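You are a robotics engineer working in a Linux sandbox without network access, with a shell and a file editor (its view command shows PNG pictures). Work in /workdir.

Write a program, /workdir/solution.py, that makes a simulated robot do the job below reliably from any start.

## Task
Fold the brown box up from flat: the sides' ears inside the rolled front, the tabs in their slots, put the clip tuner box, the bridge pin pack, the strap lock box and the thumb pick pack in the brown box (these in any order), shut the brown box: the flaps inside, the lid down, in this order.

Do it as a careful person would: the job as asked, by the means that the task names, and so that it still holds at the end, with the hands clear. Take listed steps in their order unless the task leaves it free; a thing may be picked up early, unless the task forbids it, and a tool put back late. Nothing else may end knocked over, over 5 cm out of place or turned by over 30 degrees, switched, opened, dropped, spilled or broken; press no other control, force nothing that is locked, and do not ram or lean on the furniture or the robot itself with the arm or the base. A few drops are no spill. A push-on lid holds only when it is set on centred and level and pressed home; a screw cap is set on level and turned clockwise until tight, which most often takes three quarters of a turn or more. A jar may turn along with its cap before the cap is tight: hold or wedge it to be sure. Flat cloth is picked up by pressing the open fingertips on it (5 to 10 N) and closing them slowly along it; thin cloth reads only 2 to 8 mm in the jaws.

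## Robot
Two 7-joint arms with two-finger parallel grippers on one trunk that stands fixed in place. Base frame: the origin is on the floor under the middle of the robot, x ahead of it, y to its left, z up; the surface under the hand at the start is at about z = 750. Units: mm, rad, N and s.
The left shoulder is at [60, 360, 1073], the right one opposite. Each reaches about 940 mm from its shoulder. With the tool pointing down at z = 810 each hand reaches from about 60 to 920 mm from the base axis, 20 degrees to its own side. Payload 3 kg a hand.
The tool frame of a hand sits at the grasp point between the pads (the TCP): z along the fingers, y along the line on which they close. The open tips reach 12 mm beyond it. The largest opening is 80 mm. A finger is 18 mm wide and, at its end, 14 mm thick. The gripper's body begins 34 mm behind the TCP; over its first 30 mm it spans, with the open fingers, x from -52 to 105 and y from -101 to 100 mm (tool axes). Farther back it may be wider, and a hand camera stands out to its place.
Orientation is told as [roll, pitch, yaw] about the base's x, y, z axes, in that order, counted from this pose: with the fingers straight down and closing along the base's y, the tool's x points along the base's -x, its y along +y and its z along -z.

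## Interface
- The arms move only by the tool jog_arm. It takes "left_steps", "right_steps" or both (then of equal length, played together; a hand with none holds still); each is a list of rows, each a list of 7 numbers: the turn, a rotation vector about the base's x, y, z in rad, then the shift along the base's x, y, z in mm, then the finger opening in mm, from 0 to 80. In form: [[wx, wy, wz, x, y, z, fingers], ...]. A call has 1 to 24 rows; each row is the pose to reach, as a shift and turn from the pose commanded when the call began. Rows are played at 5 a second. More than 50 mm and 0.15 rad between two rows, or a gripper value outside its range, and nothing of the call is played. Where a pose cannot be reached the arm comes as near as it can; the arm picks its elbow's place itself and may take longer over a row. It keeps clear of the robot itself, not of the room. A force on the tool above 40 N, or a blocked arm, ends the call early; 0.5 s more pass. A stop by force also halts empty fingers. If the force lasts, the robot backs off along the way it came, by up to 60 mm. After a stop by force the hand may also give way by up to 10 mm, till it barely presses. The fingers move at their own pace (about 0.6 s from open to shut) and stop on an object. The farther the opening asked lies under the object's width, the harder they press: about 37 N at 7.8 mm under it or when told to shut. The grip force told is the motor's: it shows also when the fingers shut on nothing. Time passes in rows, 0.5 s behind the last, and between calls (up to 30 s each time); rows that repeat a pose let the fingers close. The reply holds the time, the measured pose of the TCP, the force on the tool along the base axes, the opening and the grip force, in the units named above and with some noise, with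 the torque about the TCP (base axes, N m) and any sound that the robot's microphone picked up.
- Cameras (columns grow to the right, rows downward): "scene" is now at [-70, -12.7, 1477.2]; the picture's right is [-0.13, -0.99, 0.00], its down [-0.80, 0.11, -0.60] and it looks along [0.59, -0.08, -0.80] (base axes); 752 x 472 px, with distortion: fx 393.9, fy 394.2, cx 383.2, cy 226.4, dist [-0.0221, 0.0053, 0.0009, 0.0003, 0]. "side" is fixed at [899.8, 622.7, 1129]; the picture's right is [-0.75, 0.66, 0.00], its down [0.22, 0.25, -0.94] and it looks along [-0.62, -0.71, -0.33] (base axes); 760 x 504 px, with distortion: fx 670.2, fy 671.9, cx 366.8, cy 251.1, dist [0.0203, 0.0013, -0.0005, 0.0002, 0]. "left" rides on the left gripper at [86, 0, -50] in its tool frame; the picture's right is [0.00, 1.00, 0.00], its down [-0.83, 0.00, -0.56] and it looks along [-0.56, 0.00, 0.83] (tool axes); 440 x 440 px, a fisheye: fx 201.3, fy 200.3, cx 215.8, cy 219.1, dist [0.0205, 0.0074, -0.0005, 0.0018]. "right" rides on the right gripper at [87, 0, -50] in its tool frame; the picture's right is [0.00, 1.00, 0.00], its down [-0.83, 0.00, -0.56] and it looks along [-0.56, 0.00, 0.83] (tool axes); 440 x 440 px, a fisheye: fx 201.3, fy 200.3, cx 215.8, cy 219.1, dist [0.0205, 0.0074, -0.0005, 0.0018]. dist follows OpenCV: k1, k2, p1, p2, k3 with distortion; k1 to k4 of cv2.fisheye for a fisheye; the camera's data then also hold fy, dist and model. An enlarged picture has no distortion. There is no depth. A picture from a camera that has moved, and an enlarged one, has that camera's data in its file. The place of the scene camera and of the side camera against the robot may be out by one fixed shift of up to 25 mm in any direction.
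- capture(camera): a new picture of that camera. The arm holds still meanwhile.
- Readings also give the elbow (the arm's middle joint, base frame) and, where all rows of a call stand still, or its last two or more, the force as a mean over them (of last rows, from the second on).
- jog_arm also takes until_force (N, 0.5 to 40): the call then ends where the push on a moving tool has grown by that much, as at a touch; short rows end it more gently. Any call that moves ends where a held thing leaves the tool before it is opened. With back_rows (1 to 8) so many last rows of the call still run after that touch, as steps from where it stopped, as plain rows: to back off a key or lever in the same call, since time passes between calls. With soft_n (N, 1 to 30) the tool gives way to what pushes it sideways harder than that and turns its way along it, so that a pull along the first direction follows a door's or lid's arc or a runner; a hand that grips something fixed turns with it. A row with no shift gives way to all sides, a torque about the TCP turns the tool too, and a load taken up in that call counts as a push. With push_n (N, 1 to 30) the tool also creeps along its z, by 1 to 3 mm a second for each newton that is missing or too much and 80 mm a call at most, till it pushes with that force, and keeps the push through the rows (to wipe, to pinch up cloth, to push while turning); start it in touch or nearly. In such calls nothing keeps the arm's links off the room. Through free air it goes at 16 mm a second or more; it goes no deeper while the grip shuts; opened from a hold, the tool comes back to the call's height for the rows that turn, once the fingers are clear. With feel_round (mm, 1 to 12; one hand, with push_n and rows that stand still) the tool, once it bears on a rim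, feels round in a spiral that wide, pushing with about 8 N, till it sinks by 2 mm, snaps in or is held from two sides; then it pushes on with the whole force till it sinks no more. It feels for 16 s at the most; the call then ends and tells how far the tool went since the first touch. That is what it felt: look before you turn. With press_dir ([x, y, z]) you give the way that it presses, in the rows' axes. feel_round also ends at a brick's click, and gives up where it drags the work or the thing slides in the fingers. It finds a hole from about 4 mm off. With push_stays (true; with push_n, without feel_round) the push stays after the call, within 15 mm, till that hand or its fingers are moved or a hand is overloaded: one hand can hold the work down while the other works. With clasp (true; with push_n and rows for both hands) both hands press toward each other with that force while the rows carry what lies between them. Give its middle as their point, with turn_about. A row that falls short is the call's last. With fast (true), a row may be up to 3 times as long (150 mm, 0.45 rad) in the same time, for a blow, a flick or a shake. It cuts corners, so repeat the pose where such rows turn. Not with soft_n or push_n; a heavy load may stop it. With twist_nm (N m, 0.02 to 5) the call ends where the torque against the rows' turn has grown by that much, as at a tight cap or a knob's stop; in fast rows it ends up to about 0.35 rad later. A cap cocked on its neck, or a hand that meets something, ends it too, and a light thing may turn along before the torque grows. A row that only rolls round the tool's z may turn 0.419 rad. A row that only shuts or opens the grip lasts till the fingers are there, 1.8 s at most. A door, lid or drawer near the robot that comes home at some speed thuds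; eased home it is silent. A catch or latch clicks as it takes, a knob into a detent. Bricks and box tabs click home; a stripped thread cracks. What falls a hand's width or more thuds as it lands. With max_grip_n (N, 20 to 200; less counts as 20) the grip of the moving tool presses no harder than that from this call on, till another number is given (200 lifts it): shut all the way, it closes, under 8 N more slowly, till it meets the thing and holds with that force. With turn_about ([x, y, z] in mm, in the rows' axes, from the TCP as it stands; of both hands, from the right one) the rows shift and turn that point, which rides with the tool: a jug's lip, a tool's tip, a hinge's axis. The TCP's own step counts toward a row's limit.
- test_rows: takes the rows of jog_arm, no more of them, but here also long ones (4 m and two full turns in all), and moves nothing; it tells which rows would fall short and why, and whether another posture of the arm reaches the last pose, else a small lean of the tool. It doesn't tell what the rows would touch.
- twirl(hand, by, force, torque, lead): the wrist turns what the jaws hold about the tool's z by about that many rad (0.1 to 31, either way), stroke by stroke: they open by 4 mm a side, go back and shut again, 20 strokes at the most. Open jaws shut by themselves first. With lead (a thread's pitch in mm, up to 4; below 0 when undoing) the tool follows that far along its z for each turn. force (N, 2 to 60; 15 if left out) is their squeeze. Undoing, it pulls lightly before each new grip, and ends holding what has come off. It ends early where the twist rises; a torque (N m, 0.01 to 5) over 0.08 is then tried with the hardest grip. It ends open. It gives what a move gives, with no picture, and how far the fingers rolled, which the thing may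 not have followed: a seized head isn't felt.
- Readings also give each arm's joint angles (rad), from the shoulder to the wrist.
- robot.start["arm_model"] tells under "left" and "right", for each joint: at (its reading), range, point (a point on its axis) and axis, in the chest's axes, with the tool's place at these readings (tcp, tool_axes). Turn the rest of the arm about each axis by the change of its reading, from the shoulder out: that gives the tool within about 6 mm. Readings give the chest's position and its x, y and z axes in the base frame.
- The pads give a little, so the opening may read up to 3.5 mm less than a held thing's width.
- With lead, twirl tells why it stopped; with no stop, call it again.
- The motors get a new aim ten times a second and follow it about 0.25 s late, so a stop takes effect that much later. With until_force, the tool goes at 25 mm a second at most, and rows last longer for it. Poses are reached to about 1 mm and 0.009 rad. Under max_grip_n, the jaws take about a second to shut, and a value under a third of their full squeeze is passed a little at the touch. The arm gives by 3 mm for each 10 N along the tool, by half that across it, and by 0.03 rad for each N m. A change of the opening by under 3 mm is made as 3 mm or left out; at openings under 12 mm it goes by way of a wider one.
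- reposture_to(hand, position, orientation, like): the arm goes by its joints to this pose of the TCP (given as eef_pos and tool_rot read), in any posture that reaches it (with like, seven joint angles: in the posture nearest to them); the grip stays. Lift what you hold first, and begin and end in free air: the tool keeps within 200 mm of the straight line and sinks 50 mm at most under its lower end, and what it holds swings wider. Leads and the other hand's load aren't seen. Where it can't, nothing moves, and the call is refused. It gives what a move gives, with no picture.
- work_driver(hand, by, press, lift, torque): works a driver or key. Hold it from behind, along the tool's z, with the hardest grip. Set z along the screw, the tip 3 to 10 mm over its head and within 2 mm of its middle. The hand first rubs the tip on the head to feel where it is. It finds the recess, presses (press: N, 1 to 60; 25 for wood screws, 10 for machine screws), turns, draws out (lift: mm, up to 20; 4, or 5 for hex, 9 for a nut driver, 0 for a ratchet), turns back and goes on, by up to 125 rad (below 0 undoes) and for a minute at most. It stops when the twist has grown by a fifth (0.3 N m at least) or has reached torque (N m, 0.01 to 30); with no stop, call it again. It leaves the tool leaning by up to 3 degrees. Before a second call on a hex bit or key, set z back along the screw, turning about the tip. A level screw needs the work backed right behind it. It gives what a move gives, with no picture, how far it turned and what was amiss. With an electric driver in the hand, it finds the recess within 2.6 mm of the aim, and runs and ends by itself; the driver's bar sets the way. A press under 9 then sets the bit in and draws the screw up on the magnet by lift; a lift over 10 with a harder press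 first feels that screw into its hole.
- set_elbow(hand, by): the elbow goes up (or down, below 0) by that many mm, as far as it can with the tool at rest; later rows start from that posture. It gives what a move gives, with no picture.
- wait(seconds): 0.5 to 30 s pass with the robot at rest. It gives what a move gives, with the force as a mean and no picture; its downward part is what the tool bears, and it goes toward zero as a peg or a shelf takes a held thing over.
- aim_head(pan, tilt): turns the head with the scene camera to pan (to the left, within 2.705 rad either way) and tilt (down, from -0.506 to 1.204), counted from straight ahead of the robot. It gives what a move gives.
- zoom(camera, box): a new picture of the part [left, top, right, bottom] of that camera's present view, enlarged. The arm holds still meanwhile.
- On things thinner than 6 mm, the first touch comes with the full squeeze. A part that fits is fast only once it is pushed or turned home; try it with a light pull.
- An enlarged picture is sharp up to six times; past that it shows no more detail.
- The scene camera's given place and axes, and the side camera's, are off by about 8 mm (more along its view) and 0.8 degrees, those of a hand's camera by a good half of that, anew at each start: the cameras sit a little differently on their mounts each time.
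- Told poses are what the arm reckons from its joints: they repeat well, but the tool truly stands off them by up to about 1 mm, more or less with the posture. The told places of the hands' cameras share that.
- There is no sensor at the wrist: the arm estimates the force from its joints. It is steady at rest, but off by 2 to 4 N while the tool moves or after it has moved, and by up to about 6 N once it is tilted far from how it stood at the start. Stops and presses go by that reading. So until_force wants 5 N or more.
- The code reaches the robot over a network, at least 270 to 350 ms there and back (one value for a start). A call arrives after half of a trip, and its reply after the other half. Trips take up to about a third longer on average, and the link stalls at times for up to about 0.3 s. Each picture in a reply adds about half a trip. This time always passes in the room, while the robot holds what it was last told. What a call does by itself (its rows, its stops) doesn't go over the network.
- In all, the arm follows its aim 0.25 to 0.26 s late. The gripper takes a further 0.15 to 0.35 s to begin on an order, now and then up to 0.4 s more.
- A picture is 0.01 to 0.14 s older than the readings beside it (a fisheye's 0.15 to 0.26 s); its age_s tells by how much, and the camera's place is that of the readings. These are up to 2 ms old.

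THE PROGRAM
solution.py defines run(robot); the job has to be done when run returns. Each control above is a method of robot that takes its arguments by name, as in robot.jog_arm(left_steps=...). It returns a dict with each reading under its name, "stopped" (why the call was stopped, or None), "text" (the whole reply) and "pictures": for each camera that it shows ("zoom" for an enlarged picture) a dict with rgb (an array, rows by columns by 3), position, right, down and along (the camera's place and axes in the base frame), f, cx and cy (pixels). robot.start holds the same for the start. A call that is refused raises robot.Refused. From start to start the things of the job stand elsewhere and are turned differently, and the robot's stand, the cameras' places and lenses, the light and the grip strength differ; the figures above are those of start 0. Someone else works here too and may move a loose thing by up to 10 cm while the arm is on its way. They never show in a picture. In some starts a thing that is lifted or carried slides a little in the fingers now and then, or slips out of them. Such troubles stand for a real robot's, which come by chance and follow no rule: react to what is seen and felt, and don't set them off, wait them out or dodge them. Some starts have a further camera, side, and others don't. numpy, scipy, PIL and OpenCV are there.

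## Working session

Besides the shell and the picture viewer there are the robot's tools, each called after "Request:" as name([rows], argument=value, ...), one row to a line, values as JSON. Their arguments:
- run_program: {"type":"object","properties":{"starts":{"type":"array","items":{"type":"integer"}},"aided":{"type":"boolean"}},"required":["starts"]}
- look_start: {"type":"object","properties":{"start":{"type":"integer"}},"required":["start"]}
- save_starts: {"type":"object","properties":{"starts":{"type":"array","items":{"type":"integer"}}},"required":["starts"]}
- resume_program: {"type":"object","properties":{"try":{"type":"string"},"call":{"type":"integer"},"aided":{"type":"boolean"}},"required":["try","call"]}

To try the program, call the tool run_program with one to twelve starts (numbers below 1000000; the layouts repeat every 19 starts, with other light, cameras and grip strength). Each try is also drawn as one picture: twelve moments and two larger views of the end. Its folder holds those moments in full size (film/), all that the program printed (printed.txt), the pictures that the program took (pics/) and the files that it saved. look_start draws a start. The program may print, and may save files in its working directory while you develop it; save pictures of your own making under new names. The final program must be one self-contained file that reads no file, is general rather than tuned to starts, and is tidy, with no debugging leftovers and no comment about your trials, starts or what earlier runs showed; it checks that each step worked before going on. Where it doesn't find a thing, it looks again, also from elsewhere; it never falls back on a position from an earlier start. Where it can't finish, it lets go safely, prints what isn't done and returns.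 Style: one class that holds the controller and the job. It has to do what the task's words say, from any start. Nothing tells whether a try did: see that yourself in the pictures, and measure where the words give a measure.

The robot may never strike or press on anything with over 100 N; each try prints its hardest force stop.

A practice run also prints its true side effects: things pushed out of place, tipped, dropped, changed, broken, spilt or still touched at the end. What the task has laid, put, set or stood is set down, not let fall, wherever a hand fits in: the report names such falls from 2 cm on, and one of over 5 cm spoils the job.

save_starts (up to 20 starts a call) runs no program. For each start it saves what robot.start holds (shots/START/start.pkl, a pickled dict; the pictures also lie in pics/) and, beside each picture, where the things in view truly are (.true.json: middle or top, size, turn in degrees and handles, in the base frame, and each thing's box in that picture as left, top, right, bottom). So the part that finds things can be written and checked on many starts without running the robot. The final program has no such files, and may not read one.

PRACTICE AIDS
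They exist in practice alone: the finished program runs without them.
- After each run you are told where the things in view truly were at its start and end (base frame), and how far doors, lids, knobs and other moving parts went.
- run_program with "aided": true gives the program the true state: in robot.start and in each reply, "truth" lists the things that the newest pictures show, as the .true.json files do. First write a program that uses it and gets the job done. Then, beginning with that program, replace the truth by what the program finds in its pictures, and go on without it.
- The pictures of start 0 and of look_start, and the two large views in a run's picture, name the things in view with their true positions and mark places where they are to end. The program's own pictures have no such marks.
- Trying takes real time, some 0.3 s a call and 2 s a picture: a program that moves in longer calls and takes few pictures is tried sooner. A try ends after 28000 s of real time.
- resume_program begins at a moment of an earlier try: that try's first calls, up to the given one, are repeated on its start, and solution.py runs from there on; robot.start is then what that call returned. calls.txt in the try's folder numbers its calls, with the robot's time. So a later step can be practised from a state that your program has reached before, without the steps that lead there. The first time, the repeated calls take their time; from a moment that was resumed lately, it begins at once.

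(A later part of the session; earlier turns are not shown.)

```bash
cd /workdir/fin; sed -n 420,880p job.py
```

```text
        self.move(poses(4, 1.5, 1.5))
        return {hand: (3 if hand in past_the_end else 2.3) - self.height(hand) for hand in fingers}

    def push_to_edge(self):
        self.clear_way()
        if self.shift():
            self.push_along(self.shift())
        else:
            self.push_sideways()

    def push_sideways(self):
        """Slides and turns the blank with two fingertips far apart on its outline."""
        def finger(hand, gap, z):
            return beside_blank(hand, contacts[hand], gap, z)

        frames, contacts = slide_plan(self.box, self.edge)[0], self.contacts()
        self.swing_elbow(out=contacts[LEFT][0] < 0)
        self.posture = dict(POSTURE)
        z = self.skim({hand: partial(finger, hand, 8) for hand in HANDS})
        self.move({hand: [finger(hand, 8, z[hand])] for hand in HANDS})
        paths = {hand: [in_base(frame, finger(hand, 0, z[hand])) for frame in frames] for hand in HANDS}
        count = 1 + int(max(np.linalg.norm(path[1][0] - path[2][0]) for path in paths.values()) / 10)
        self.play({hand: self.rows(hand, path[:1], 6, 1) + [
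            (a[0] + (b[0] - a[0]) * k, b[1], 0) for a, b in zip(path, path[1:]) for k in np.arange(1, count + 1) / count]
            for hand, path in paths.items()})
        self.box.update(frames[-1])
        self.move({hand: [finger(hand, 6, z[hand] + 3), finger(hand, 6, 40)] for hand in HANDS}, 30)

    def push_along(self, shift):
        """Slides the blank lengthwise with two fingertips on its end."""
        hand, fingers = RIGHT if shift > 0 else LEFT, self.end_contact(shift)
        z = self.skim({hand: partial(fingers, 8)})[hand]
        self.move({hand: [fingers(8, z), fingers(-abs(shift), z), fingers(6 - abs(shift), z + 3)]}, 10)
        self.box.update(frame_at(self.box, 0, shift))

    def push_back(self):
        """Pushes the blank away from the edge by its raised near side, turning it square as far as the ear lets it."""
        self.clear_way()
        side = partial(against, (-SIDE_X, 70, HALF), NEAR, self.box['near side'], SIDE_D, 5, 80, 14)
        shift, _, turn = place_in(self.box, self.work)
        hand = max(HANDS, key=lambda hand: reach_to(hand, self.box, -120, 70))
        self.travel({hand: [waypoint(hand, self.box, side(-12)), shifted(side(-12), z=50)]})
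        self.move({hand: [side(-12)]}, 25)
        self.box.update(frame_at(self.box, shift, 0, turn - 1.8))
        self.move({hand: [side(0), shifted(side(0), -26)]}, 12)

    # ------------------------------------------------------------ folding

    def pin_down(self, hand, pin, others):
        """Pins board to the bench with about 20 N while the other hand moves; pin gives the pose for a height."""
        self.move({hand: [pin(z) for z in (15, 7, 4, -1, -4.4, -4.4)], **others}, 25)
        if self.touching(hand, 3.3) > .8:
            self.move({hand: [pin(-4.4)]})

    def hook_near_side(self):
        """Folds the overhanging near side up from below while the left hand pins the floor."""
        def hook(angle, bite=3.5):
            return against((-SIDE_X, y, HALF), NEAR, angle, SIDE_D, 25, 0, bite=bite, floor=-50)

        y = np.clip(-40 - self.box['y'], -40, 60)
        pin = partial(tips, 10, min(y + 30, 50), FAR, 16, 80)
        self.enter({LEFT: pin(45), RIGHT: shifted(hook(0, -11), z=60)})
        self.pin_down(LEFT, pin, {RIGHT: [shifted(hook(0, -11), z=z) for z in (30, 12, 8)] + [hook(0, -5)]})
        self.move({RIGHT: [hook(0, -2), hook(0, 1)] + [hook(angle) for angle in (4, *arc(13, 88), 88)]}, 28)
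        self.move({RIGHT: [hook(angle, 0) for angle in (75, 60, 45)] + [hook(38, -14)]})

    def tilt(self, g, hinge_x, pin_y, opening, lean, top, y):
        """Starts a crease: pins a far (g = 1) or near panel and tilts the blank up by its other side."""
        def hook(angle, bite=2, give=10):
            c, s = cos_sin(angle)
            hinge = g * (hinge_x - (SIDE_X + hinge_x) * c), y, HALF + (SIDE_X + hinge_x) * s
            return against(hinge, out, side + angle + give, SIDE_D, 25 + .35 * angle, 0, 40, bite, 5, g < 0)

        out, side = (NEAR, self.box['near side']) if g > 0 else (FAR, self.box['far side'])
        pin = partial(tips, g * (hinge_x + 13), pin_y, 180 - out, lean, opening)
        other, hand = self.abreast() if hinge_x == SIDE_X else HANDS
        while y > -30 and (reach_to(hand, self.box, -g * 216, y) > 780
                           or outward_yaw(hand, frame_at(self.box, -g * 96, y)) > 58.5):
            y, top = y - 5, top + .4
        self.enter({other: pin(70), hand: shifted(hook(0, -24, 0), z=60)})
        self.ease_elbows(1170)
        self.pin_down(other, pin, {hand: [shifted(hook(0, -21, 0), z=13), hook(0, -10, 0)]})
        self.move({hand: [hook(0, 0, 6), hook(0, 3, 22), hook(3, 3, 18)]
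                   + [hook(angle) for angle in (*arc(8, top, 8), top)]}, 30, slack=35)
        self.move({hand: [hook(angle, 0, 3) for angle in arc(top - 10, 15, 10)] + [hook(10, -15, 0), shifted(hook(0, -21, 0), z=6)]}, 45)
        self.move({other: [pin(17)]}, 6)

    def fold(self, g, kind, y, opening, top, from_home=True):
        """Folds the far (g = 1) or near side or wing to an angle while the other hand pins the blank."""
        def hook(angle, bite=3.5):
            lean = np.interp(angle, (16, 30, 70, 125), (7, 8, 14, 20) if g > 0 else (13, 18, 18, 21))
            return against((g * hinge_x, y + stagger, HALF), out, angle, depth, lean, opening,
                           np.interp(angle, (100, 150, 163), (12, 7, 7 if g > 0 else 2)), bite, 1.5 if angle < 90 else -5)

        hand, other = self.abreast()[::g]
        out, name = (FAR, 'far ' + kind) if g > 0 else (NEAR, 'near ' + kind)
        hinge_x, depth, spread, clear = (SIDE_X, SIDE_D, 80, 70) if kind == 'side' else (WING_X, WING_D, 60, 62)
        stagger, hold = (23 if hand == LEFT else -23, 6) if top > 120 else (0, 1)
        pin_x = -12 * g if g > 0 or self.box['far ' + kind] > 65 else 22 if kind == 'side' else 26
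        pin = partial(tips, pin_x, y - stagger, 180 - out, 17 + g, spread)
        first, rest, gap = self.box[name], .52 * top - 4, 7.5 if g > 0 else 11
        hover = {hand: shifted(hook(first, -gap), z=clear - 7), other: pin(clear)}
        if from_home:
            self.enter(hover)
        else:
            self.travel({key: [pose] for key, pose in hover.items()})
        self.pin_down(other, pin, {hand: [shifted(hook(first, -gap), z=10), hook(first, 1.5 - gap)]})
        with suppress(RuntimeError):  # a crease that is folded as far as it goes stops the hand
            self.move({hand: [hook(first, -3), hook(first, 1)] + [hook(angle) for angle in arc(first + 6, top)]
                       + [hook(top)] * hold}, 28)
        self.move({hand: [hook(angle, 0) for angle in arc(top - 14, rest, 17)] + [hook(rest - 4, -12)]})
        free = hook(rest - 4, -14)
        self.move({hand: [shifted(free, z=max(10, clear + 14 - free[0][2]))], other: [pin(clear)]})
        if kind == 'side' and top > 120:
            self.box.update({ear: -28 for ear, panel in PANELS.items() if panel[0] == name})

    def fold_pair(self, kind, y, opening, top):
        """Overfolds both sides or both wings, the near one further, so that they spring back to upright."""
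        todo = [g for g, name in ((-1, 'near '), (1, 'far ')) if self.box[name + kind] < top / 2]
        for g in todo:
            self.fold(g, kind, y, opening, top + 5 * (g < 0), g == todo[0])

    def fold_wings(self):
        """Starts the creases of the wings that are low, further if they have been started before, and overfolds them."""
        near_y = np.interp(reach_to(LEFT, self.box, -77, 225), (300, 330), (205, 225))
        for g, name, pin_y, top, y in ((1, 'far wing', 240, 60, 72), (-1, 'near wing', near_y, 58, 62)):
            angle = self.box.get(name, 0)
            if angle < 25:
                self.crease(partial(self.tilt, g, WING_X, pin_y, 60, 5, top + 5 * (angle > 5), y), {name: 18}, .45, True)
        self.fold_pair('wing', 240, 20, 169)

    def fold_ears(self, f):
        """Overfolds the front (f = -1) or back ears inward while the other hand holds the box."""
        def finger(g, angle, up=0, gap=0):
            c, s = cos_sin(angle)
            x, y = (vec(g * SIDE_X, f * EAR_Y) + 42 * vec(-g * s, f * c)
                    + (HALF + gap + 15.3 * abs(c) + 8.5 * abs(s)) * vec(g * c, f * s))
            return tips(x, y, out, lean, 0, z + up)

        hand, out, lean, z, top = (RIGHT, FRONT, 14, 18, 160) if f < 0 else (LEFT, BACK, 22, 23, 178)
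        pin = partial(tips, 0, 120, FAR, 0, 80)
        if f < 0:
            self.travel({RIGHT: [finger(1, -45, 70, 8)], LEFT: [pin(120), pin(62)]})
            self.pin_down(LEFT, pin, {RIGHT: [finger(1, -45, 20, 8), finger(1, -45, 0, 8)]})
        else:
            self.square_up(0)
            self.travel({LEFT: [finger(1, -45, 45, 8)]})
        for g in (1, -1):
            self.move({hand: [finger(g, -45, 45, 8)] * (g < 0) + [finger(g, -45, 0, 8)]
                       + [finger(g, angle) for angle in [*arc(-45, top, 20)] + [top] * 5 + [*arc(top - 25, 90, 25)]]
                       + [finger(g, 80, 10, 3), finger(g, 80, 45, 3)]}, 32)
        if f > 0:
            self.release(RIGHT, 30)

    def grip(self, hand, pose, opening, others):
        """Takes hold of a wall from above, while the other hand travels."""
        self.travel({hand: [opened(shifted(pose, z=50), opening)], **others})
        self.move({hand: [opened(pose, opening)]}, 25)
        self.move({hand: [pose] * 2})
        if not 1.2 < self.width(hand) < 14:
            raise RuntimeError('the wall is not between the fingers')

    def square_up(self, deeper):
        """Takes the box by its rolled front and slides it to its place, or that much deeper into the bench."""
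        self.grip(RIGHT, FRONT_GRIP, 34, {})
        self.box.update(frame_at(self.work, deeper, 0))
        self.move({RIGHT: [FRONT_GRIP]}, 15)

    def release(self, hand, opening):
        free = opened(self.aim(hand), opening)
        self.move({hand: [free, free, shifted(free, z=50)]})

    def tilt_over_front(self):
        """Starts the front's crease: pins the front and tilts the blank up by a wing."""
        def lifted(angle):
            return hinged(hinged(wing, BACK_Y, min(1, angle / 20)), FRONT_Y, angle)

        wing, pin = (vec(WING_X, 270, 27), facing(BACK, 24), 0), partial(tips, 0, -122, FRONT, 20, 40)
        self.grip(LEFT, wing, 30, {RIGHT: [pin(60)]})
        self.pin_down(RIGHT, pin, {})
        self.move({LEFT: [lifted(angle) for angle in [3, *arc(8, 49, 6)] + [49] * 12 + [*arc(43, 17, 6)]]}, 48)
        self.move({RIGHT: [pin(z) for z in (3, 30, 70)], LEFT: [lifted(angle) for angle in (17, 17, 12, 7, 2, 0)]})
        self.release(LEFT, 30)

    def roll_front(self):
        """Folds the front up over the ears, rolls it inward and presses its tabs into their slots."""
        def outer(angle, bite=4):
            return against((0, FRONT_Y, HALF), FRONT, angle, 105.3, np.interp(angle, (50, 90), (25, 20)), 0, bite=bite)

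        def upper(angle, bite=3):
            return against((0, -88.5, 51.3), FRONT, angle, 52, 20, 0, 13, bite)

        def astride(y, z, lean):
            return at((0, y, z), tool(0, lean, FRONT), (0, -22, 12), 44)

        self.clear_way()
        side, first = (vec(69.5, 45, 37), facing(BACK, 20), 0), self.box['front']
        if self.box.get('top', 0) < 25:
            self.grip(LEFT, side, 44, {RIGHT: [shifted(outer(first, -14), z=30)]})
            self.move({RIGHT: [outer(first, bite) for bite in (-14, -3, 1)] + [outer(angle) for angle in arc(first + 5, 92, 9)]
                       + [upper(110), upper(125)] + [fingertip(FRONT, -65, z, 10) for z in [72, 62, 55] + [50.5] * 6]}, 28)
            self.move({RIGHT: [fingertip(FRONT, -65, 65, 10), upper(130, 0), upper(115, 0), outer(85, 0), outer(70, 0),
                               outer(60, -10), shifted(outer(60, -10), y=-25, z=20)]})
            self.travel({RIGHT: [astride(-195, 95, 20)]})
        else:
            self.grip(LEFT, side, 44, {RIGHT: [astride(-195, 95, 20)]})
        self.move({RIGHT: [astride(*pose) for pose in ((-195, 50, 25), (-150, 55, 25), (-115, 48, 25), (-102, 41, 25),
                                                       (-94, 35, 23), (-93.5, 31, 14), (-93.5, 28, 7))]}, 22)
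        free = opened(side, 30)
        self.move({LEFT: [free, free, shifted(free, z=45), shifted(free, y=90, z=80)]})
        self.latch()

    def latch(self):
        """Squeezes the rolled front flat, then presses on it in a loose hold until the tabs click, and once more."""
        def fingers(z, opening):
            return vec(0, -71.5, z + 12), tool(), opening

        def press(depth, opening):
            with suppress(RuntimeError):
                self.move({RIGHT: [fingers(12, 15)] * 2 + [fingers(z, opening) for z in (12, 12, depth, depth, depth, 7)]}, 3)

        self.move({RIGHT: [fingers(29, 44), fingers(29, 27), fingers(29, 27), fingers(12, 27)]}, 8)
        for _ in range(5):
            self.move({RIGHT: [fingers(12, 0)] * 3})
            if self.width(RIGHT) < 10.5:
                break
            self.move({RIGHT: [fingers(12, min(80, self.width(RIGHT) + 6))] * 2})
        for depth, opening in ((2, 9.3), (1, 8.6), (0, 8), (0, 9.9), (0, 8.3)):
            if self.clicks < 2:
                press(depth, opening)
        press(0, 15)
        self.release(RIGHT, 80)
        self.box.update(frame_at(self.box, 0, 16.8))

    def fold_flap(self):
        """Pitches the box until the left hand can take the flat flap, then overfolds the flap."""
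        def pitched(pose, angle):
            return shifted(hinged(pose, -93, angle, 0), z=.6 * angle)

        ready, shares = pitched(flap_grip(80, 42), 30), np.arange(1, 9) / 8
        self.square_up(np.clip(440 - self.work['x'], 0, 40))
        self.travel({LEFT: [(vec(0, 330, 330), tool(0, 30, BACK), 80), ready]})
        self.move({RIGHT: [pitched(FRONT_GRIP, angle) for angle in arc(7, 30, 7)]}, 15)
        self.move({LEFT: [pitched(flap_grip(80), 30)]}, 25)
        self.move({LEFT: [pitched(flap_grip(), 30)] * 2})
        self.move({RIGHT: [pitched(FRONT_GRIP, 30 - 30 * k) for k in shares],
                   LEFT: [pitched(on_flap(flap_grip(), 70 * k, 8 * k), 30 - 30 * k) for k in shares]}, 48)
        free = opened(FRONT_GRIP, 30)
        self.move({RIGHT: [free, free, shifted(free, z=70), shifted(free, y=-80, z=100)]})
        self.move({LEFT: [on_flap(flap_grip(), angle, 8) for angle in [*arc(70, 120, 7)] + [120] * 10 + [*arc(120, 62, 7)]]
                   + [on_flap(flap_grip(20, back), 62, 8) for back in (0, 0, 60)]})

    # ------------------------------------------------------------ the goods

    def packed(self, name):
        if name not in self.goods:
            return False
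        x, y, _ = to_frame(self.box, good_corners(name, self.goods[name])).T
        return abs(x).max() < 63 and -78 < y.min() and y.max() < 85

    def hand_for(self, good):
        return RIGHT if place_in(self.box, good)[1] < 80 else LEFT

    def obstacles(self, name):
        """Points of the raised panels, of the goods other than one and of what the fingers have come down on."""
        borders = box_borders(self.box)[0]
        return np.vstack([borders[borders[:, 2] > BENCH_Z + 8], *self.bumps,
                          *[good_outline(other, good) for other, good in self.goods.items() if other != name]])

    def awkwardness(self, name, grip):
        """0 for a grip that suits the packing, 1 for one that only serves to shift the thing, more without finger room."""
        return 2 * cramps(self.obstacles(name), grip) + bool(grip['lean'] or grip['across'] != GOODS[name][2])

    def grip_for(self, name, lean=0):
        """The best grip on one of the goods, leaning at least as asked."""
        good = self.goods[name]
        hand = self.hand_for(good)
        lean = max(lean, needed_lean(hand, good), key=abs)
        yaw = outward_yaw(hand, good) if lean else 45 if hand == RIGHT else -45
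        return min(grips_on(name, good, yaw, lean), key=partial(self.awkwardness, name))

    def pick(self, name, grip):
        """Looks at one of the goods from close by and takes it up; gives the hand and the grip as it was taken."""
        hand = self.hand_for(self.goods.pop(name))
        aside = in_base(self.box, roomy(RIGHT, self.box, shifted(home(RIGHT, self.box), y=-90)))
        self.travel({RIGHT: [in_frame(grip, aside)], hand: [over_good(grip, 61, 80)]}, grip)
        if not self.spot(name, [self.view(hand)], grip, 130):
            raise RuntimeError(f'the {name} does not lie where it was seen')
        seen = grips_on(name, self.goods[name], grip['yaw'], grip['lean'])[0]
        if distance(grip, seen) > 25 or seen['across'] != grip['across']:
            raise RuntimeError(f'the {name} has moved')
        self.move({hand: [over_good(seen, z, seen['across'] + 14) for z in (61, 61, 50, 26, 26)]}, frame=seen)
        if not self.lower(hand, seen, 0, seen['across'] + 14, 4):
            self.bumps += [to_base(seen, (0, side * (seen['across'] / 2 + 15), 0)) for side in (1, -1)]
            raise RuntimeError('a finger came down on something')
        del self.goods[name]
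        self.move({hand: [over_good(seen, 0, 0)] * 3}, frame=seen)
        if abs(self.width(hand) - seen['across'] + 1) > 5:
            raise RuntimeError(f'the {name} is not between the fingers')
        self.move({hand: [over_good(seen, CARRY_Z[hand], 0)]}, frame=seen)
        return hand, seen

    def lower(self, hand, grip, z, opening, slack):
        """Goes down over a grip frame until a touch; tells whether the hand came within slack of height z."""
        for _ in range(2):
            self.move({hand: [over_good(grip, z, opening)]}, 5, grip, until_force=8)
            above = self.measured(hand)[0][2] - BENCH_Z - over_good(grip, z, 0)[0][2]
            if above < min(slack, 9):
                break
        return above < slack

    def carry(self, name, grip, target, floor=0):
        """Sets one of the goods down at a frame, or back where it was if something is in the way."""
        hand, origin = self.pick(name, grip)
        for grip, z in (({**origin, **target}, floor), (origin, 0)):
            above = in_frame(self.box, in_base(grip, over_good(grip, CARRY_Z[hand], 0)))
            self.travel({hand: [roomy(hand, self.box, self.aim(hand), 410)] * (hand == LEFT) + [above]})
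            down = self.width(hand) > 20 and self.lower(hand, grip, z - 3, 0, 25 if z else 12)
            if self.width(hand) < 20:
                raise RuntimeError(f'the {name} slipped out')
            if down:
                break
            self.bumps.append(to_base(grip, (0, 0, 0)))
            self.move({hand: [over_good(grip, CARRY_Z[hand], 0)]}, frame=grip)
        else:
            raise RuntimeError(f'the {name} cannot be set down')
        self.release(hand, grip['across'] + 6)
        self.goods[name] = frame_at(grip, 0, 0, 90 * (grip['across'] > grip['along']))
        return hand

    def put_in(self, name):
        """Sets one of the goods into its place in the box, by way of a better spot if it lies awkwardly."""
        if name not in self.goods:
            self.find(name)
        grip = self.grip_for(name)
        if self.awkwardness(name, grip) % 2:
            self.set_aside(name, np.vstack([box_borders({**self.box, **frame})[0] for frame in with_room(self.box)]), 54)
            return
        hand = self.carry(name, grip, frame_at(self.box, *GOODS[name][3]), 2 * HALF)
        self.travel({hand: [(vec(60, 0, 150), tool(), 80)]})
        view = self.view(hand)
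        for inside in [other for other in GOODS if self.packed(other)]:
            del self.goods[inside]
            self.spot(inside, [view], self.box, 80)

    def blocking(self):
        """The goods that lie where the blank or the fingers have to go, those with finger room first."""
        for name in GOODS:
            self.spot(name, self.views)
        way = self.way()
        return sorted((name for name, good in self.goods.items() if meets(way, good, *vec(*GOODS[name][0][:2]) + 10)),
                      key=lambda name: self.awkwardness(name, self.grip_for(name)))

    def clear_way(self):
        self.achieve('clear the way', lambda: not self.blocking(), lambda: self.set_aside(self.blocking()[0], self.way(), 16),
                     attempts=8)

    def set_aside(self, name, way, margin):
        """Carries one of the goods to a bare patch off a way, near by and within easy reach if it can."""
        good, obstacles = self.goods[name], self.obstacles(name)
        hand = self.hand_for(good)
        grips = {lean: self.grip_for(name, lean) for lean in range(-24, 29, 4)}
        spots = [frame_at(self.edge, x, y) for x in range(40, 400, 10) for y in range(-600, 750, 10)]
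        spots = [spot for spot in spots if self.hand_for(spot) == hand and 240 < reach_to(hand, spot) < 835]
        for spot in sorted(spots, key=lambda spot: distance(good, spot) + 15 * max(
                0, NEAREST[hand] + 20 - reach_to(hand, spot), reach_to(hand, spot) - 745) + 200 * (place_in(self.edge, spot)[0] > 275)):
            grip = grips[needed_lean(hand, spot)]
            along, across = grip['along'], grip['across']
            for spot['yaw'] in [outward_yaw(hand, spot)] if grip['lean'] else spot['yaw'] + vec(0, 90 if hand == RIGHT else -90):
                if cramps(obstacles, {**grip, **spot}, along + margin) or meets(way, spot, along + 22, across + 22):
                    continue
                patch = grid(spot, arc(-along / 2 - 9, along / 2 + 9, 4), arc(-across / 2 - 28, across / 2 + 28, 4))
                needed = (np.abs(to_frame(spot, patch)[..., 1]) < across / 2 + 11) | (to_frame(self.edge, patch)[..., 0] > 290)
                hidden = np.all(np.abs(to_frame(grip, patch)[..., :2]) < (along / 2 + 12, across / 2 + 12), -1)
                if np.all(hidden | ~needed) or self.free(patch[needed & ~hidden], 'cloth') > .96:
                    self.carry(name, grip, spot)
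                    return
        raise RuntimeError('there is no free room on the bench')

    def free(self, points, *also):
        """The share of points of the bench at which the better view shows nothing but wood, board or the like."""
        return max(sum(sample(view[ground], project(view, points)) for ground in ('wood', 'card', *also)).clip(0, 1).mean()
                   for view in self.views)

    # ------------------------------------------------------------ the lid

    def lid_angle(self):
        return self.box.get('back', 0) + self.box.get('lid', 0)

    def raise_lid(self):
        """Pushes the back ears in, then swings the lid up by its flap, kept taut so that the back wall rises with it."""
        def held(lid, opening=0, back=0):
            return on_flap(flap_grip(opening, back + 4), 72 - .34 * lid, lid, min(3, lid / 15))

        self.grip(RIGHT, shifted(SIDE_GRIP, y=55), 30, {LEFT: [tips(0, 118, BACK, 10, 30, 70)]})
        self.move({LEFT: [tips(0, y, BACK, 10, 30, z) for y, z in ((118, 25), (91, 25), (91, 25), (108, 70))]}, 15)
        self.travel({LEFT: [held(0, 30, 50)]})
        self.move({LEFT: [held(0, 30)], RIGHT: [shifted(SIDE_GRIP, y=55, z=-2)]}, 20)
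        self.move({LEFT: [held(0)] * 2})
        self.move({LEFT: [held(lid) for lid in [*arc(6, 92, 9)] + [92] * 8 + [*arc(83, 38, 9)]]
                   + [held(38, 24, back) for back in (0, 0, 60)]})
        self.release(RIGHT, 30)

    def close_lid(self):
        """Swings the lid over with the left hand and presses it down while the right tucks the flap in."""
        top = self.swing_creased_lid() if self.lid_angle() > 66 else self.swing_lid()
        self.move({LEFT: [top(148, 30), top(162, 25)]}, 10)
        for z in (60, 63):
            with suppress(RuntimeError):
                self.move({RIGHT: [fingertip(FRONT, y, z + up, 20) for y, up in ((-120, 3), (-90, 1), (-79, 0))]}, 12)
                break
        self.move({LEFT: [top(166, 24), top(171, 24)]}, 5)
        self.move({RIGHT: [fingertip(FRONT, -100, 64, 20), fingertip(FRONT, -140, 110, 20)]}, 25)
        self.push_lid_home(top)

    def swing_lid(self):
        """Swings the lid past upright by its far end and catches it by its back; gives the left hand's poses on it."""
        def behind(angle, bite=2):
            return against(on_lid(angle, 0), BACK, angle, FLAP_Y - LID_Y, 25, 0, np.interp(angle, (60, 110), (18, 35)), bite)

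        first, free = min(self.lid_angle() - 4, 110), opened(SIDE_GRIP, 30)
        self.grip(RIGHT, SIDE_GRIP, 30, {LEFT: [shifted(behind(first, -25), z=70)]})
        self.move({LEFT: [behind(first, -25)] + [behind(angle) for angle in arc(first, 120, 9)]})
        self.travel({LEFT: [opened(on_top(118, 30, 125), 0)]})
        self.move({LEFT: [on_top(118, 30, 125)] * 2})
        self.move({LEFT: [on_top(120, 33, 100), on_top(124, 33, 78), on_top(130, 33)]}, 20)
        self.move({RIGHT: [free, free, shifted(free, y=-22, z=38), shifted(free, y=-60, z=48),
                           fingertip(FRONT, -170, 72, 17)]}, 35)
        self.move({LEFT: [on_top(139, 32)]}, 10)
        return on_top

    def swing_creased_lid(self):
        """Pushes the back wall upright by itself, so that the wings of a lid that has been shut before clear the ears."""
        top = partial(on_top, astride=False)
        self.square_up(np.clip(440 - self.work['x'], 0, 40))
        self.release(RIGHT, 30)
        self.travel({LEFT: [fingertip(BACK, 290, 56, 43)], RIGHT: [fingertip(FRONT, -120, 80, 30)]})
        self.move({LEFT: [fingertip(BACK, 150, 50, 43)], RIGHT: [fingertip(FRONT, y, 30, 30) for y in (-110, -93)]}, 25)
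        self.move({LEFT: [fingertip(BACK, y, z, 43) for y, z in ((110, 50), (95, 54), (86, 61), (70, 73))] + [top(144, 32)]}, 8)
        self.move({RIGHT: [fingertip(FRONT, -130, 35, 30), fingertip(FRONT, -170, 72, 17)]}, 35)
        return top

    def push_lid_home(self, top):
        self.move({LEFT: [top(175, 14), top(180, 6), top(181.5, 4), top(181.5, 4)]}, 4)
        self.move({LEFT: [shifted(top(180, 4), z=z) for z in (5, 80)]}, 25)

    def press_lid(self):
        self.travel({LEFT: [shifted(on_top(170, 14), z=70)]})
        self.push_lid_home(on_top)

    def lid_is_down(self):
        """Looks across the box, where a lid that gapes stands out against the bench."""
        self.travel({LEFT: [(vec(-110, 40, 170), tool(), 80)]})
        self.look(SHUT)
        self.go_home()
        return self.lid_angle() > 160 and not lid_gapes(self.views[0], self.box)


def run(robot):
    BoxPacker(robot).run()
```

```bash
cd /workdir/fin; cat dev.py; diff fin_109/job.py job.py 2>/dev/null || diff ../fin_109/job.py job.py
```

```text
# ================================================================ development only
import glob, pickle, time, traceback, json
cv2.setNumThreads(1)
AB = lambda n: ''.join(w[0] if len(n.split()) > 1 else w[:2] for w in n.split())


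def tname(n):
    n = n.replace('brown box ', '').replace('right ', 'far ').replace('left ', 'near ').replace('lid wing', 'wing')
    return {'front wall': 'front', 'wall top': 'top', 'inner wall': 'inner', 'back wall': 'back', 'lid flap': 'flap'}.get(n, n)


class Spy:
    def __init__(s, robot, job):
        s.r, s.job, s.start, s.Refused = robot, job, robot.start, robot.Refused

    def __getattr__(s, name):
        def call(**kw):
            try:
                r = getattr(s.r, name)(**kw)
            except s.Refused as e:
                s.job.log('  REFUSED', name, str(e)[:200]); raise
            s.job.saw(name, kw, r)
            return r
        return call


class Dev(BoxPacker):
    STOP = SRC = None; SHOTS = ()

    def PRE(s): s.look({})

    def __init__(s, robot):
        s.f = open('log.txt', 'w'); s.T = {}; s.fresh = set(); s.finished = []; s.hist = {}; s.now = 0; s.peak = {}; s.touches = []; s.looks = []; s.pics = []; s.scams = {}; s.n = 0
        start = robot.start
        if 'left_eef_pos' not in start: start = robot.start = robot.wait(seconds=.5)
        super().__init__(Spy(robot, s))
        s.saw('start', {}, start)
        if start['time_s'] > .6:
            key = (start['time_s'], *start['left_eef_pos'], *start['right_eef_pos'])
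            for f in sorted(glob.glob('/workdir/runs/*/state.pkl'))[::-1]:
                try: H = pickle.load(open(f, 'rb'))
                except Exception: continue
                k = [k for k in H if np.abs(np.subtract(k, key)).max() < .6]
                if k:
                    s.__dict__.update(H[k[-1]]); s.log('resumed', f[-28:], s.finished[-1:]); s.views = [s.view(h) for h in HANDS]; break
            else:
                H = pickle.load(open(f'/workdir/runs/{s.SRC}/state.pkl', 'rb')); aims = s.aims
                s.__dict__.update([v for k, v in H.items() if k[0] <= start['time_s']][-1]); s.aims = aims
                s.log('resumed loosely', s.finished[-1:]); s.PRE()
        s.skip = list(s.finished)

    def log(s, *a):
        print(*[np.round(x, 1) if isinstance(x, (np.ndarray, float)) else x for x in a], file=s.f, flush=True)

    def saw(s, name, kw, r):
        s.now = r.get('time_s', s.now)
        for t in r.get('truth') or []:
            if r.get('pictures'): s.T[tname(t['name'])] = t; s.fresh.add(tname(t['name']))
        for c, p in (r.get('pictures') or {}).items():
            if c in HANDS: s.pics.append((c, {**p, 'rgb': cv2.imencode('.png', p['rgb'])[1]}))
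            elif c != 'zoom': s.scams[c] = {**p, 'rgb': np.zeros(p['rgb'].shape[:2] + (0,))}
        for h in HANDS:
            if h + '_ft_force' in r: s.peak[h] = max(s.peak.get(h, 0), np.linalg.norm(r[h + '_ft_force']))
        if 'right_joint angles' in r: s.q2 = min(getattr(s, 'q2', 9), r['right_joint angles'][1])
        extra = [l[:170] for l in r['text'].split('\n') if 'out of reach' in l or l.startswith('heard')]
        if name == 'set_elbow': extra.append(f"elbow {kw['hand']} {kw['by']:.0f} -> {r[kw['hand'] + '_elbow']}")
        if r.get('stopped') and not ('until_force' in kw and 'limit' not in r['stopped']): extra.append(r['stopped'][:90])
        if extra:
            where = [f.name + ':' + str(f.lineno) for f in traceback.extract_stack() if f.name not in ('call', 'saw', 'play', 'move', 'travel', 'logged', 'ease_elbows')][-1]
            s.log('  !', s.now, where, *extra)
            if s.box and not extra[0].startswith('heard'): s.hands(r)

    def hands(s, r=None):
        r = r or s.reading
        s.log('    ', *[f"{h[0]}{np.round(to_frame(s.box, r[h + '_eef_pos'])).astype(int)} w{r[h + '_width']} F{np.round(rz(-s.box['yaw']) @ r[h + '_ft_force']).astype(int)} q{np.round(r[h + '_joint angles'], 1)}" for h in HANDS])

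    def shot(s, name, p=(0, 60, 50), half=300):
        c = 'side' if 'side' in s.scams else 'scene'; cam = s.scams[c]; P = to_base(s.box, p)
        u, v = project({**cam, 'axes': np.array([cam['right'], cam['down'], cam['along']]).T}, P)
        k = half * cam['f'] / np.linalg.norm(P - cam['position']); H, W = cam['rgb'].shape[:2]
        s.fresh = set()
        try: r = s.robot.zoom(camera=c, box=[int(max(0, u - k)), int(max(0, v - k * H / W)), int(min(W, u + k)), int(min(H, v + k * H / W))])
        except s.robot.Refused: return
        s.n += 1; cv2.imwrite(f'v_{s.n:02d}{name}.jpg', r['pictures']['zoom']['rgb'][:, :, ::-1])
        b = s.T.get('brown box')
        s.log('  shot', s.n, name, *[f"{AB(n)}={s.T[n]['now']:.0f}" for n in PANELS if n in s.fresh and 'now' in s.T[n]], b and np.round(to_frame(s.box, b['centre'])), b and b['yaw'] - round(s.box['yaw']))

    def move(s, *a, **k):
        super().move(*a, **k)
        who = traceback.extract_stack()[-2].name
        if who in s.SHOTS: s.shot(who[:9]); s.hands()
        if who == 'fold' and len(a[0]) == 1 and k.get('step', (a + (0,))[1]) == 28 and 'near wing' in s.box: s.shot('fold', (-30, 230 if 'near side' in s.box and s.box['near wing'] < 60 else 0, 20), 130)
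        if who == 'fold_flap' and list(a[0]) == [LEFT] and s.width(LEFT) > 45 and len(a[0][LEFT]) == 1:
            p, axes, _ = s.aim(LEFT); s.shot('flap', p, 120); t = s.T.get('flap')
            s.log('  flap', 'flap' in s.fresh, t and (to_frame(s.box, t['centre']) - p) @ axes)

    def true_box(s):
        b = s.T.get('brown box')
        if not b or 'brown box' not in s.fresh: return None
        return {'x': b['centre'][0], 'y': b['centre'][1], 'yaw': b['yaw'], **{n: s.T[n]['now'] for n in PANELS if n in s.fresh and 'now' in s.T[n]}}

    def report(s, before, expected):
        t = s.true_box(); x, y, yaw = place_in(s.edge, s.box)
        o = [f'at({x:.0f},{s.box["y"]:.0f},{yaw:.1f})']
        if before: o.append('moved(%.0f,%.0f,%.1f)' % place_in(before, s.box))
        if t: o.append('err(%.1f,%.1f,%.1f)' % place_in(t, s.box))
        o += [f"{AB(n)}={s.box.get(n, 0):.0f}" + (f"/{t[n]:.0f}" if t and n in t else '') for n in PANELS if n in expected or t and n in t and abs(t[n] - s.box.get(n, 0)) > 9]
        s.log('  look', s.now, *o, f'q{LAST[0]:.2f}', 'F%.0f,%.0f' % (s.peak[LEFT], s.peak[RIGHT]), f'q2={s.q2:.2f}' * (s.q2 < -1.6), *s.touches); s.touches = []; s.q2 = 9; s.peak = {h: 0 for h in HANDS}

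    def look(s, expected):
        s.fresh = set(); before = dict(s.box)
        try: super().look(expected)
        finally:
            s.looks.append(dict(pics=s.pics[-len(s.views):], before=before, expected=expected, truth=s.true_box(), T=dict(s.T), errors=s.errors, card=s.card, box=dict(s.box))); s.pics = []
            pickle.dump(s.looks, open('looks.pkl', 'wb')); s.report(before, expected)

    def spot(s, name, views, around=None, reach=300):
        old = s.goods.get(name); ok = super().spot(name, views, around, reach); t = s.T.get(name); g = s.goods.get(name)
        e = t and g and (*place_in({'x': t['centre'][0], 'y': t['centre'][1], 'yaw': 0}, g)[:2], (g['yaw'] - t['yaw'] + 90) % 180 - 90)
        if around is not None or not ok and not old or ok and old and np.hypot(*place_in(old, g)[:2]) > 15 or e and name in s.fresh and np.hypot(*e[:2]) > 8:
            s.log('  spot', AB(name), ok, reach, f'{BEST[0]:.2f}', g and 'at(%.0f,%.0f,%.0f)' % place_in(s.box, g), e and 'err(%.1f,%.1f,%.1f)' % e, '' if name in s.fresh else 'stale')
        BEST[0] = 0
        return ok

    def carry(s, name, grip, target, floor=0):
        if not floor: s.log('  park', AB(name), 'from(%.0f,%.0f,%.0f)' % place_in(s.box, grip), 'to(%.0f,%.0f,%.0f)' % place_in(s.box, target), 'lean%.0f' % grip['lean'])
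        return super().carry(name, grip, target, floor)

    def skim(s, fingers):
        z = super().skim(fingers); s.log('  skim', *map(float, z.values())); return z

    def touching(s, hand, level):
        s.touches.append(f"{hand[0]}{level - s.height(hand) + s.rise[hand]:+.1f}/{s.reading[hand + '_ft_force'][2]:.0f}N"); return super().touching(hand, level)

    def push_sideways(s):
        s.log('  contacts', *s.contacts().values()); super().push_sideways()

    def survey(s):
        if s.work: return
        super().survey(); s.report(None, {})
        s.log('  edge', np.array(place_in({'x': 0, 'y': 0, 'yaw': s.edge['yaw']}, s.edge)[0]), float(s.edge['yaw']), 'work(%.0f,%.0f)' % (s.work['x'], s.work['y']), len(s.goods))
        s.mark('survey')

    def mark(s, what):
        s.finished.append(what); l = s.reading = s.robot.wait(seconds=.5)
        s.hist[(l['time_s'], *l['left_eef_pos'], *l['right_eef_pos'])] = pickle.loads(pickle.dumps({k: getattr(s, k) for k in ('aims', 'errors', 'box', 'edge', 'work', 'card', 'goods', 'clicks', 'rise', 'bumps', 'overlying', 'posture', 'finished', 'T', 'scams')}))
        pickle.dump(s.hist, open('state.pkl', 'wb')); s.log('MARK', l['time_s'], what)

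    def achieve(s, what, done, step, expected=None, attempts=3):
        key = what + ' ' + ','.join(map(str, (expected or {}).values()))
        if 'clear' in what: key = None
        if key in s.skip: s.skip.remove(key); return
        if 'roll' in what and s.clicks: return
        def logged():
            try: step()
            except RuntimeError as e:
                s.log('  TROUBLE', str(e)[:80]); s.hands(); s.shot('trouble'); raise
        super().achieve(what, done, logged, expected, attempts)
        if key: s.mark(key)
        if s.STOP and s.STOP in what: raise SystemExit


LAST, BEST, _fit, _good = [0], [0], fit_box, find_good
def fit_box(*a, **k):
    r = _fit(*a, **k); LAST[0] = r[2]; return r
def find_good(*a, **k):
    r = _good(*a, **k); BEST[0] = max(BEST[0], r[0]); return r


def run(robot):
    job = Dev(robot)
    try: job.run()
    except SystemExit: pass
    except Exception: job.log(traceback.format_exc())
    if job.box: job.shot('end')
    job.log('END', job.now, round(time.process_time()))

64c64,65
<                 if stop and 'left the tool' not in stop or short and miss > slack:
---
>                 still_held = 'left the tool' in stop and all(self.width(key) > 1 for key in rows if f'{key} hand' in stop)
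>                 if stop and not still_held or short and miss > slack:
409a411
>             past_the_end = [hand for hand in fingers if self.height(hand) < -2.5]
413c415
<                 if hand in feeling:
---
>                 if hand in feeling and hand not in past_the_end:
419c421
<         return {hand: 2.3 - self.height(hand) for hand in fingers}
---
>         return {hand: (3 if hand in past_the_end else 2.3) - self.height(hand) for hand in fingers}
494c496,497
<         while y > -30 and reach_to(hand, self.box, -g * 216, y) > 780:
---
>         while y > -30 and (reach_to(hand, self.box, -g * 216, y) > 780
>                            or outward_yaw(hand, frame_at(self.box, -g * 96, y)) > 58.5):
509c512
<                            np.interp(angle, (100, 150), (12, 7)), bite, 1.5 if angle < 90 else -5)
---
>                            np.interp(angle, (100, 150, 163), (12, 7, 7 if g > 0 else 2)), bite, 1.5 if angle < 90 else -5)
524,525c527,529
<         self.move({hand: [hook(first, -3), hook(first, 1)] + [hook(angle) for angle in arc(first + 6, top)]
<                    + [hook(top)] * hold}, 28)
---
>         with suppress(RuntimeError):  # a crease that is folded as far as it goes stops the hand
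>             self.move({hand: [hook(first, -3), hook(first, 1)] + [hook(angle) for angle in arc(first + 6, top)]
>                        + [hook(top)] * hold}, 28)
536c540
<             self.fold(g, kind, y, opening, top + 8 * (g < 0), g == todo[0])
---
>             self.fold(g, kind, y, opening, top + 5 * (g < 0), g == todo[0])
871c875
<         return self.lid_angle() > 175
---
>         return self.lid_angle() > 160 and not lid_gapes(self.views[0], self.box)
```

```bash
cd /workdir/fin; cat pose.py
```

```text
# ---------------------------------------------------------------- poses of a hand

def tool(yaw=0, lean=0, toward=0):
    """Tool axes: fingers down and turned by yaw, the hand's body then leaned toward a bearing."""
    return rz(toward) @ ry(lean) @ rz(yaw - toward) @ DOWN


def facing(out, lean):
    """Tool axes with the camera and the lean toward a bearing, and the fingers spread across it."""
    return tool(out + 180, lean, out)


def yaw_and_lean(hand, axes):
    """Tool axes as a yaw within the wrist's range and a lean as a rotation vector."""
    axis = np.cross(-UP, axes[:, 2])
    lean = axis * np.arctan2(np.linalg.norm(axis), -axes[2, 2]) / (np.linalg.norm(axis) + 1e-12)
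    upright, lowest = rot(-lean) @ axes @ DOWN, -115 if hand == RIGHT else -255
    return (np.degrees(np.arctan2(upright[1, 0], upright[0, 0])) - lowest) % 360 + lowest, lean


def at(point, axes, spot, opening):
    """The pose that puts a spot of the tool at a point."""
    return vec(*point) - axes @ spot, axes, opening


def tips(x, y, out, lean, opening, z):
    """The pose with the fingertips over a point and their lowest edge at height z."""
    return at((x, y, z + 7 * abs(cos_sin(lean)[1])), facing(out, lean), (0, 0, 12), opening)


def against(hinge, out, angle, depth, lean, opening, overlap=14, bite=3.5, floor=2.5, flip=False):
    """The pose with the fingers' sides on the outer face of a panel that rises at an angle.

    The tips reach past the panel's edge by overlap, press in by bite and stay above floor.
    With flip, the camera is on the panel's side of the hand.
    """
    outward, (c, s), (cl, sl) = vec(*cos_sin(out), 0), cos_sin(angle), cos_sin(lean)
    along, normal = c * outward + s * UP, s * outward - c * UP
    finger, across = sl * outward + cl * UP, cl * outward - sl * UP
    if angle < 90 - lean:
        point = hinge + depth * along + HALF * normal - overlap * finger - bite * outward / cl
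    else:
        point = hinge + (depth - overlap) * along + (HALF - bite + max(0, -15 * across @ normal)) * normal
    point = point + finger * max(0, floor - (point + 16 * across)[2]) / cl
    return at(point, tool(out if flip else out + 180, lean, out), (8.8 if flip else -8.8, 0, 12), opening)


def shifted(pose, x=0, y=0, z=0):
    return pose[0] + (x, y, z), *pose[1:]


def opened(pose, opening):
    return *pose[:2], opening


def hinged(pose, y, angle, z=HALF):
    """The pose turned about a hinge that runs along x."""
    return (0, y, z) + rx(angle) @ (pose[0] - (0, y, z)), rx(angle) @ pose[1], pose[2]


def in_base(frame, pose):
    return to_base(frame, pose[0]), rz(frame['yaw']) @ pose[1], pose[2]


def in_frame(frame, pose):
    return to_frame(frame, pose[0]), rz(-frame['yaw']) @ pose[1], pose[2]


def arc(first, last, step=13):
    return np.linspace(first, last, int(np.ceil(abs(last - first) / step)) + 1)


FRONT_GRIP = vec(0, -88.3, 32), tool(), 0
SIDE_GRIP = vec(69.5, -60, 40), facing(FRONT, 30), 0


def roomy(hand, frame, pose, reach=340):
    """The pose, moved away from the robot if the arm would be cramped there."""
    x, y, _ = to_frame(frame, (*SHOULDER[hand], 0)) - pose[0]
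    return shifted(pose, max(0, x + np.sqrt(max(0, reach ** 2 - y ** 2))))


def home(hand, frame):
    """The pose from which a hand looks at the box from its own end."""
    if hand == RIGHT:
        return roomy(hand, frame, tips(40, -190, FRONT, 0, 80, 180))
    return roomy(hand, frame, tips(40, 390 - 2 * max(0, reach_to(hand, frame, 40, 390) - 730), BACK, 0, 80, 180))


def waypoint(hand, frame, pose):
    """An upright pose between a hand's home and a pose, clear of the other hand's way."""
    (x, y, z), axes, opening = pose
    if hand == RIGHT:
        x, y = .6 * vec(x, y) + .4 * home(hand, frame)[0][:2]
    else:
        x, y = x + 25 * np.sign(x), min(y + 170, home(hand, frame)[0][1])
    return roomy(hand, frame, (vec(x, y, max(z, 120) + 20), tool(yaw_and_lean(hand, axes)[0]), opening))


def on_flap(pose, flap, lid, pull=0):
    """A pose on the flat flap, carried along as the flap folds and as the lid rises and is pulled outward."""
    return hinged(shifted(hinged(pose, FLAP_Y, flap), y=pull), BACK_Y, lid)


def flap_grip(opening=0, back=0):
    return vec(0, FLAP_Y + 27 + back, HALF), rx(-90) @ tool(), opening


def on_lid(angle, distance, out=0):
    """A point of the lid, at a distance from its hinge, when it has swung up by an angle."""
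    wall, along = vec(0, *cos_sin(min(90, .68 * angle))), vec(0, *cos_sin(angle))
    return (0, BACK_Y, HALF) + (LID_Y - BACK_Y) * wall + distance * along + out * vec(0, along[2], -along[1])


def on_top(angle, lean, distance=71, astride=True):
    """The pose with one fingertip on the back of the lid and the other one behind it, or with both together."""
    point = on_lid(angle, distance, HALF + max(0, 15.3 * cos_sin(180 - angle - lean)[1]))
    return at(point, tool(0, lean, BACK), (0, -40, 12), 80) if astride else at(point, facing(BACK, lean), (8.8, 0, 12), 0)


def fingertip(out, y, z, lean):
    """The pose with the shut fingers coming from the front or the back, their leading edge at a point."""
    return at((0, y, z), facing(out, lean), (-8.8, 0, 12), 0)


# ---------------------------------------------------------------- room on the bench

def frame_at(frame, x, y, yaw=0):
    x, y, _ = to_base(frame, (x, y, 0))
    return {'x': x, 'y': y, 'yaw': frame['yaw'] + yaw}


def place_in(frame, other):
    """Where one frame lies in another: x, y and yaw."""
    return *to_frame(frame, (other['x'], other['y'], 0))[:2], other['yaw'] - frame['yaw']


def distance(frame, other):
    return np.hypot(frame['x'] - other['x'], frame['y'] - other['y'])


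def reach_to(hand, frame, x=0, y=0):
    return np.linalg.norm(to_base(frame, (x, y, 0))[:2] - SHOULDER[hand])


def swept(frames):
    """Points of the flat blank at each of its places."""
    points = np.vstack([*[points[::2, 0] for points in BORDERS.values()], np.linspace((0, -90, 0), (0, 310, 0), 12)])
    return np.concatenate([to_base(frame, points) for frame in frames])


def with_room(frame):
    """Places of the blank that together cover the room which the fingers need round it."""
    return [frame_at(frame, x, y) for x in (-25, 0, 25) for y in (-15, 15)]


def meets(points, frame, length, width):
    """Whether one of the points lies in a rectangle round a frame."""
    return np.any(np.all(np.abs(to_frame(frame, points)[:, :2]) < (length / 2, width / 2), 1))


def beside_blank(hand, contact, gap, z):
    """The pose with the fingertips a gap off their contact on the outline of the flat blank."""
    x, y = contact
    return tips(x + gap * np.sign(x), y, FRONT if hand == RIGHT else BACK, -12 * (hand == LEFT and x < 0), 0, z)


def behind_blank(shift, x, gap, z):
    """The pose with two fingertips on the end of the flat blank from which it is shifted lengthwise, x off their place."""
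    return tips(x, -209.3 - gap, FRONT, 0, 60, z) if shift > 0 else tips(x - 8, 364.8 + gap, BACK, 0, 44, z)


def fingertips(frame, pose, margin=0):
    """Points of the base frame that cover the fingertips of a pose and a margin round them."""
    place, axes, opening = pose
    ys = opening / 2 + arc(-margin, 16 + margin, 3)
    return to_base(frame, place + vec(*product(arc(-9 - margin, 9 + margin, 3), (*ys, *-ys), [12])) @ axes.T)


def hooking_range(edge):
    """How far from the bench's edge the box may lie for a finger to get under its near side, clear of the robot's stand."""
    return np.clip(307 - edge['x'], 80, 95), 102


def slide_plan(box, edge):
    """The blank's places as it is pushed sideways to the edge, and the pairs of contacts that can do it.

    Friction acts as if at y = 55 with a radius of gyration of 180.
    """
    def side(force):
        return 1 if force > -1100 else -1

    x, y, yaw = place_in(edge, frame_at(box, 0, 55))
    push, twist = (x + 1 - np.mean(hooking_range(edge))) / cos_sin(yaw / 2)[0], np.radians(yaw) * 180 ** 2
    dx, dy = push * vec(*cos_sin(yaw / 2))
    frames = [frame_at(frame_at(edge, x - k * dx, y - k * dy, (1 - k) * yaw), 0, -55) for k in np.linspace(0, 1, 6)]
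    return frames, [{LEFT: (left[0] * side((55 - right[1]) * push - twist), left[1]),
                     RIGHT: (right[0] * side((left[1] - 55) * push + twist), right[1])}
                    for left in CONTACTS[LEFT] for right in CONTACTS[RIGHT] if left[1] - right[1] > 145]


def work_place(box, edge):
    """The place near the blank's own at which both hands reach all of its panels."""
    def strain(frame):
        return sum(max(0, excess) ** 2 for excess in (
            reach_to(LEFT, frame, 40, 390) - 740, reach_to(RIGHT, frame, 0, 240) - 770, -110 - frame['y'],
            325 - reach_to(LEFT, frame, -77, 225), 297 - reach_to(RIGHT, frame, -115, -125),
            345 - reach_to(RIGHT, frame, 0, -195)))

    y = place_in(edge, slide_plan(box, edge)[0][-1])[1]
    x = np.clip(405 + min(to_frame(edge, (*SHOULDER[hand], 0))[0] for hand in HANDS), 100, 160)
    return frame_at(edge, x, y + min(range(-200, 201, 10), key=lambda k: strain(frame_at(edge, x, y + k)) + 2 * abs(k)))


def needed_lean(hand, place):
    """How far a hand has to lean away from its shoulder to reach a place on the bench."""
    return 4 * round(np.interp(reach_to(hand, place), (NEAREST[hand] - 85, NEAREST[hand], 755, 857), (28, 0, 0, -24)) / 4)


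def outward_yaw(hand, place):
    return np.degrees(np.arctan2(place['y'] - SHOULDER[hand][1], place['x'] - SHOULDER[hand][0]))


def grips_on(name, good, yaw, lean):
    """The two frames on one of the goods, the one nearer to a yaw first, in which the fingers close along y."""
    length, width, _ = GOODS[name][0]
    quarters = sorted(range(-6, 7), key=lambda k: abs(good['yaw'] + 90 * k - yaw))[:2]
    return [{**good, 'yaw': good['yaw'] + 90 * k, 'lean': lean, 'across': (width, length)[k % 2],
             'along': (length, width)[k % 2]} for k in quarters]


def over_good(grip, z, opening):
    """In a grip frame, the pose that holds one of the goods at height z."""
    return vec(0, 0, 19 + z), tool(0, grip['lean'], FAR), opening


def cramps(points, grip, length=24):
    """Whether one of the points lies where the fingers or the gripper's body go in a grip frame."""
    place, axes, _ = over_good(grip, 0, 0)
    x, y, z = ((to_frame(grip, points) - place) @ axes).T
    return meets(points, grip, length, grip['across'] + 52) or np.any((abs(x) < 45) & (abs(y) < 110) & (z < -37))


def good_outline(name, good):
    return to_base(good, border(good_corners(name, {'x': 0, 'y': 0, 'yaw': 0})[:, :2], 6)[:, 0])
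```

```bash
cd /workdir/fin; ls /workdir/runs | tail -40 | tr '\n' ' '; for r in 109 110 111; do for d in /workdir/runs/${r}_*; do echo "$(basename $d): $(grep -E 'fold:5|ns=.*fs=' $d/log.txt | grep -vE 'fr=|to=' | cut -c1-150 | sed 's/  */ /g' | tail -3 | tr '\n' '|' | cut -c1-330)"; done; done
```

```text
108_start168 108_start31 108_start39 108_start47 109_start110 109_start133 109_start141 109_start164 109_start168 109_start171 109_start172 109_start173 109_start174 109_start175 109_start176 109_start31 110_start177 110_start178 110_start179 110_start180 110_start181 110_start182 110_start184 110_start185 110_start186 110_start187 110_start188 110_start189 111_start190 111_start191 111_start192 111_start195 111_start199 111_start200 111_start201 111_start203 111_start206 111_start207 111_start225 111_start226 109_start110: 
109_start133: 
109_start141: 
109_start164: 
109_start168: 
109_start171: 
109_start172: 
109_start173: 
109_start174: 
109_start175: 
109_start176: 
109_start31: 
110_start177: 
110_start178: 
110_start179: 
110_start180: 
110_start181: 
110_start182: 
110_start184: 
110_start185: 
110_start186: 
110_start187: 
110_start188: 
110_start189: 
111_start190: 
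111_start191: 
111_start192: 
111_start195: 
111_start199: 
111_start200: 
111_start201: 
111_start203: 
111_start206: 
111_start207: 
111_start225: 
111_start226: 
```

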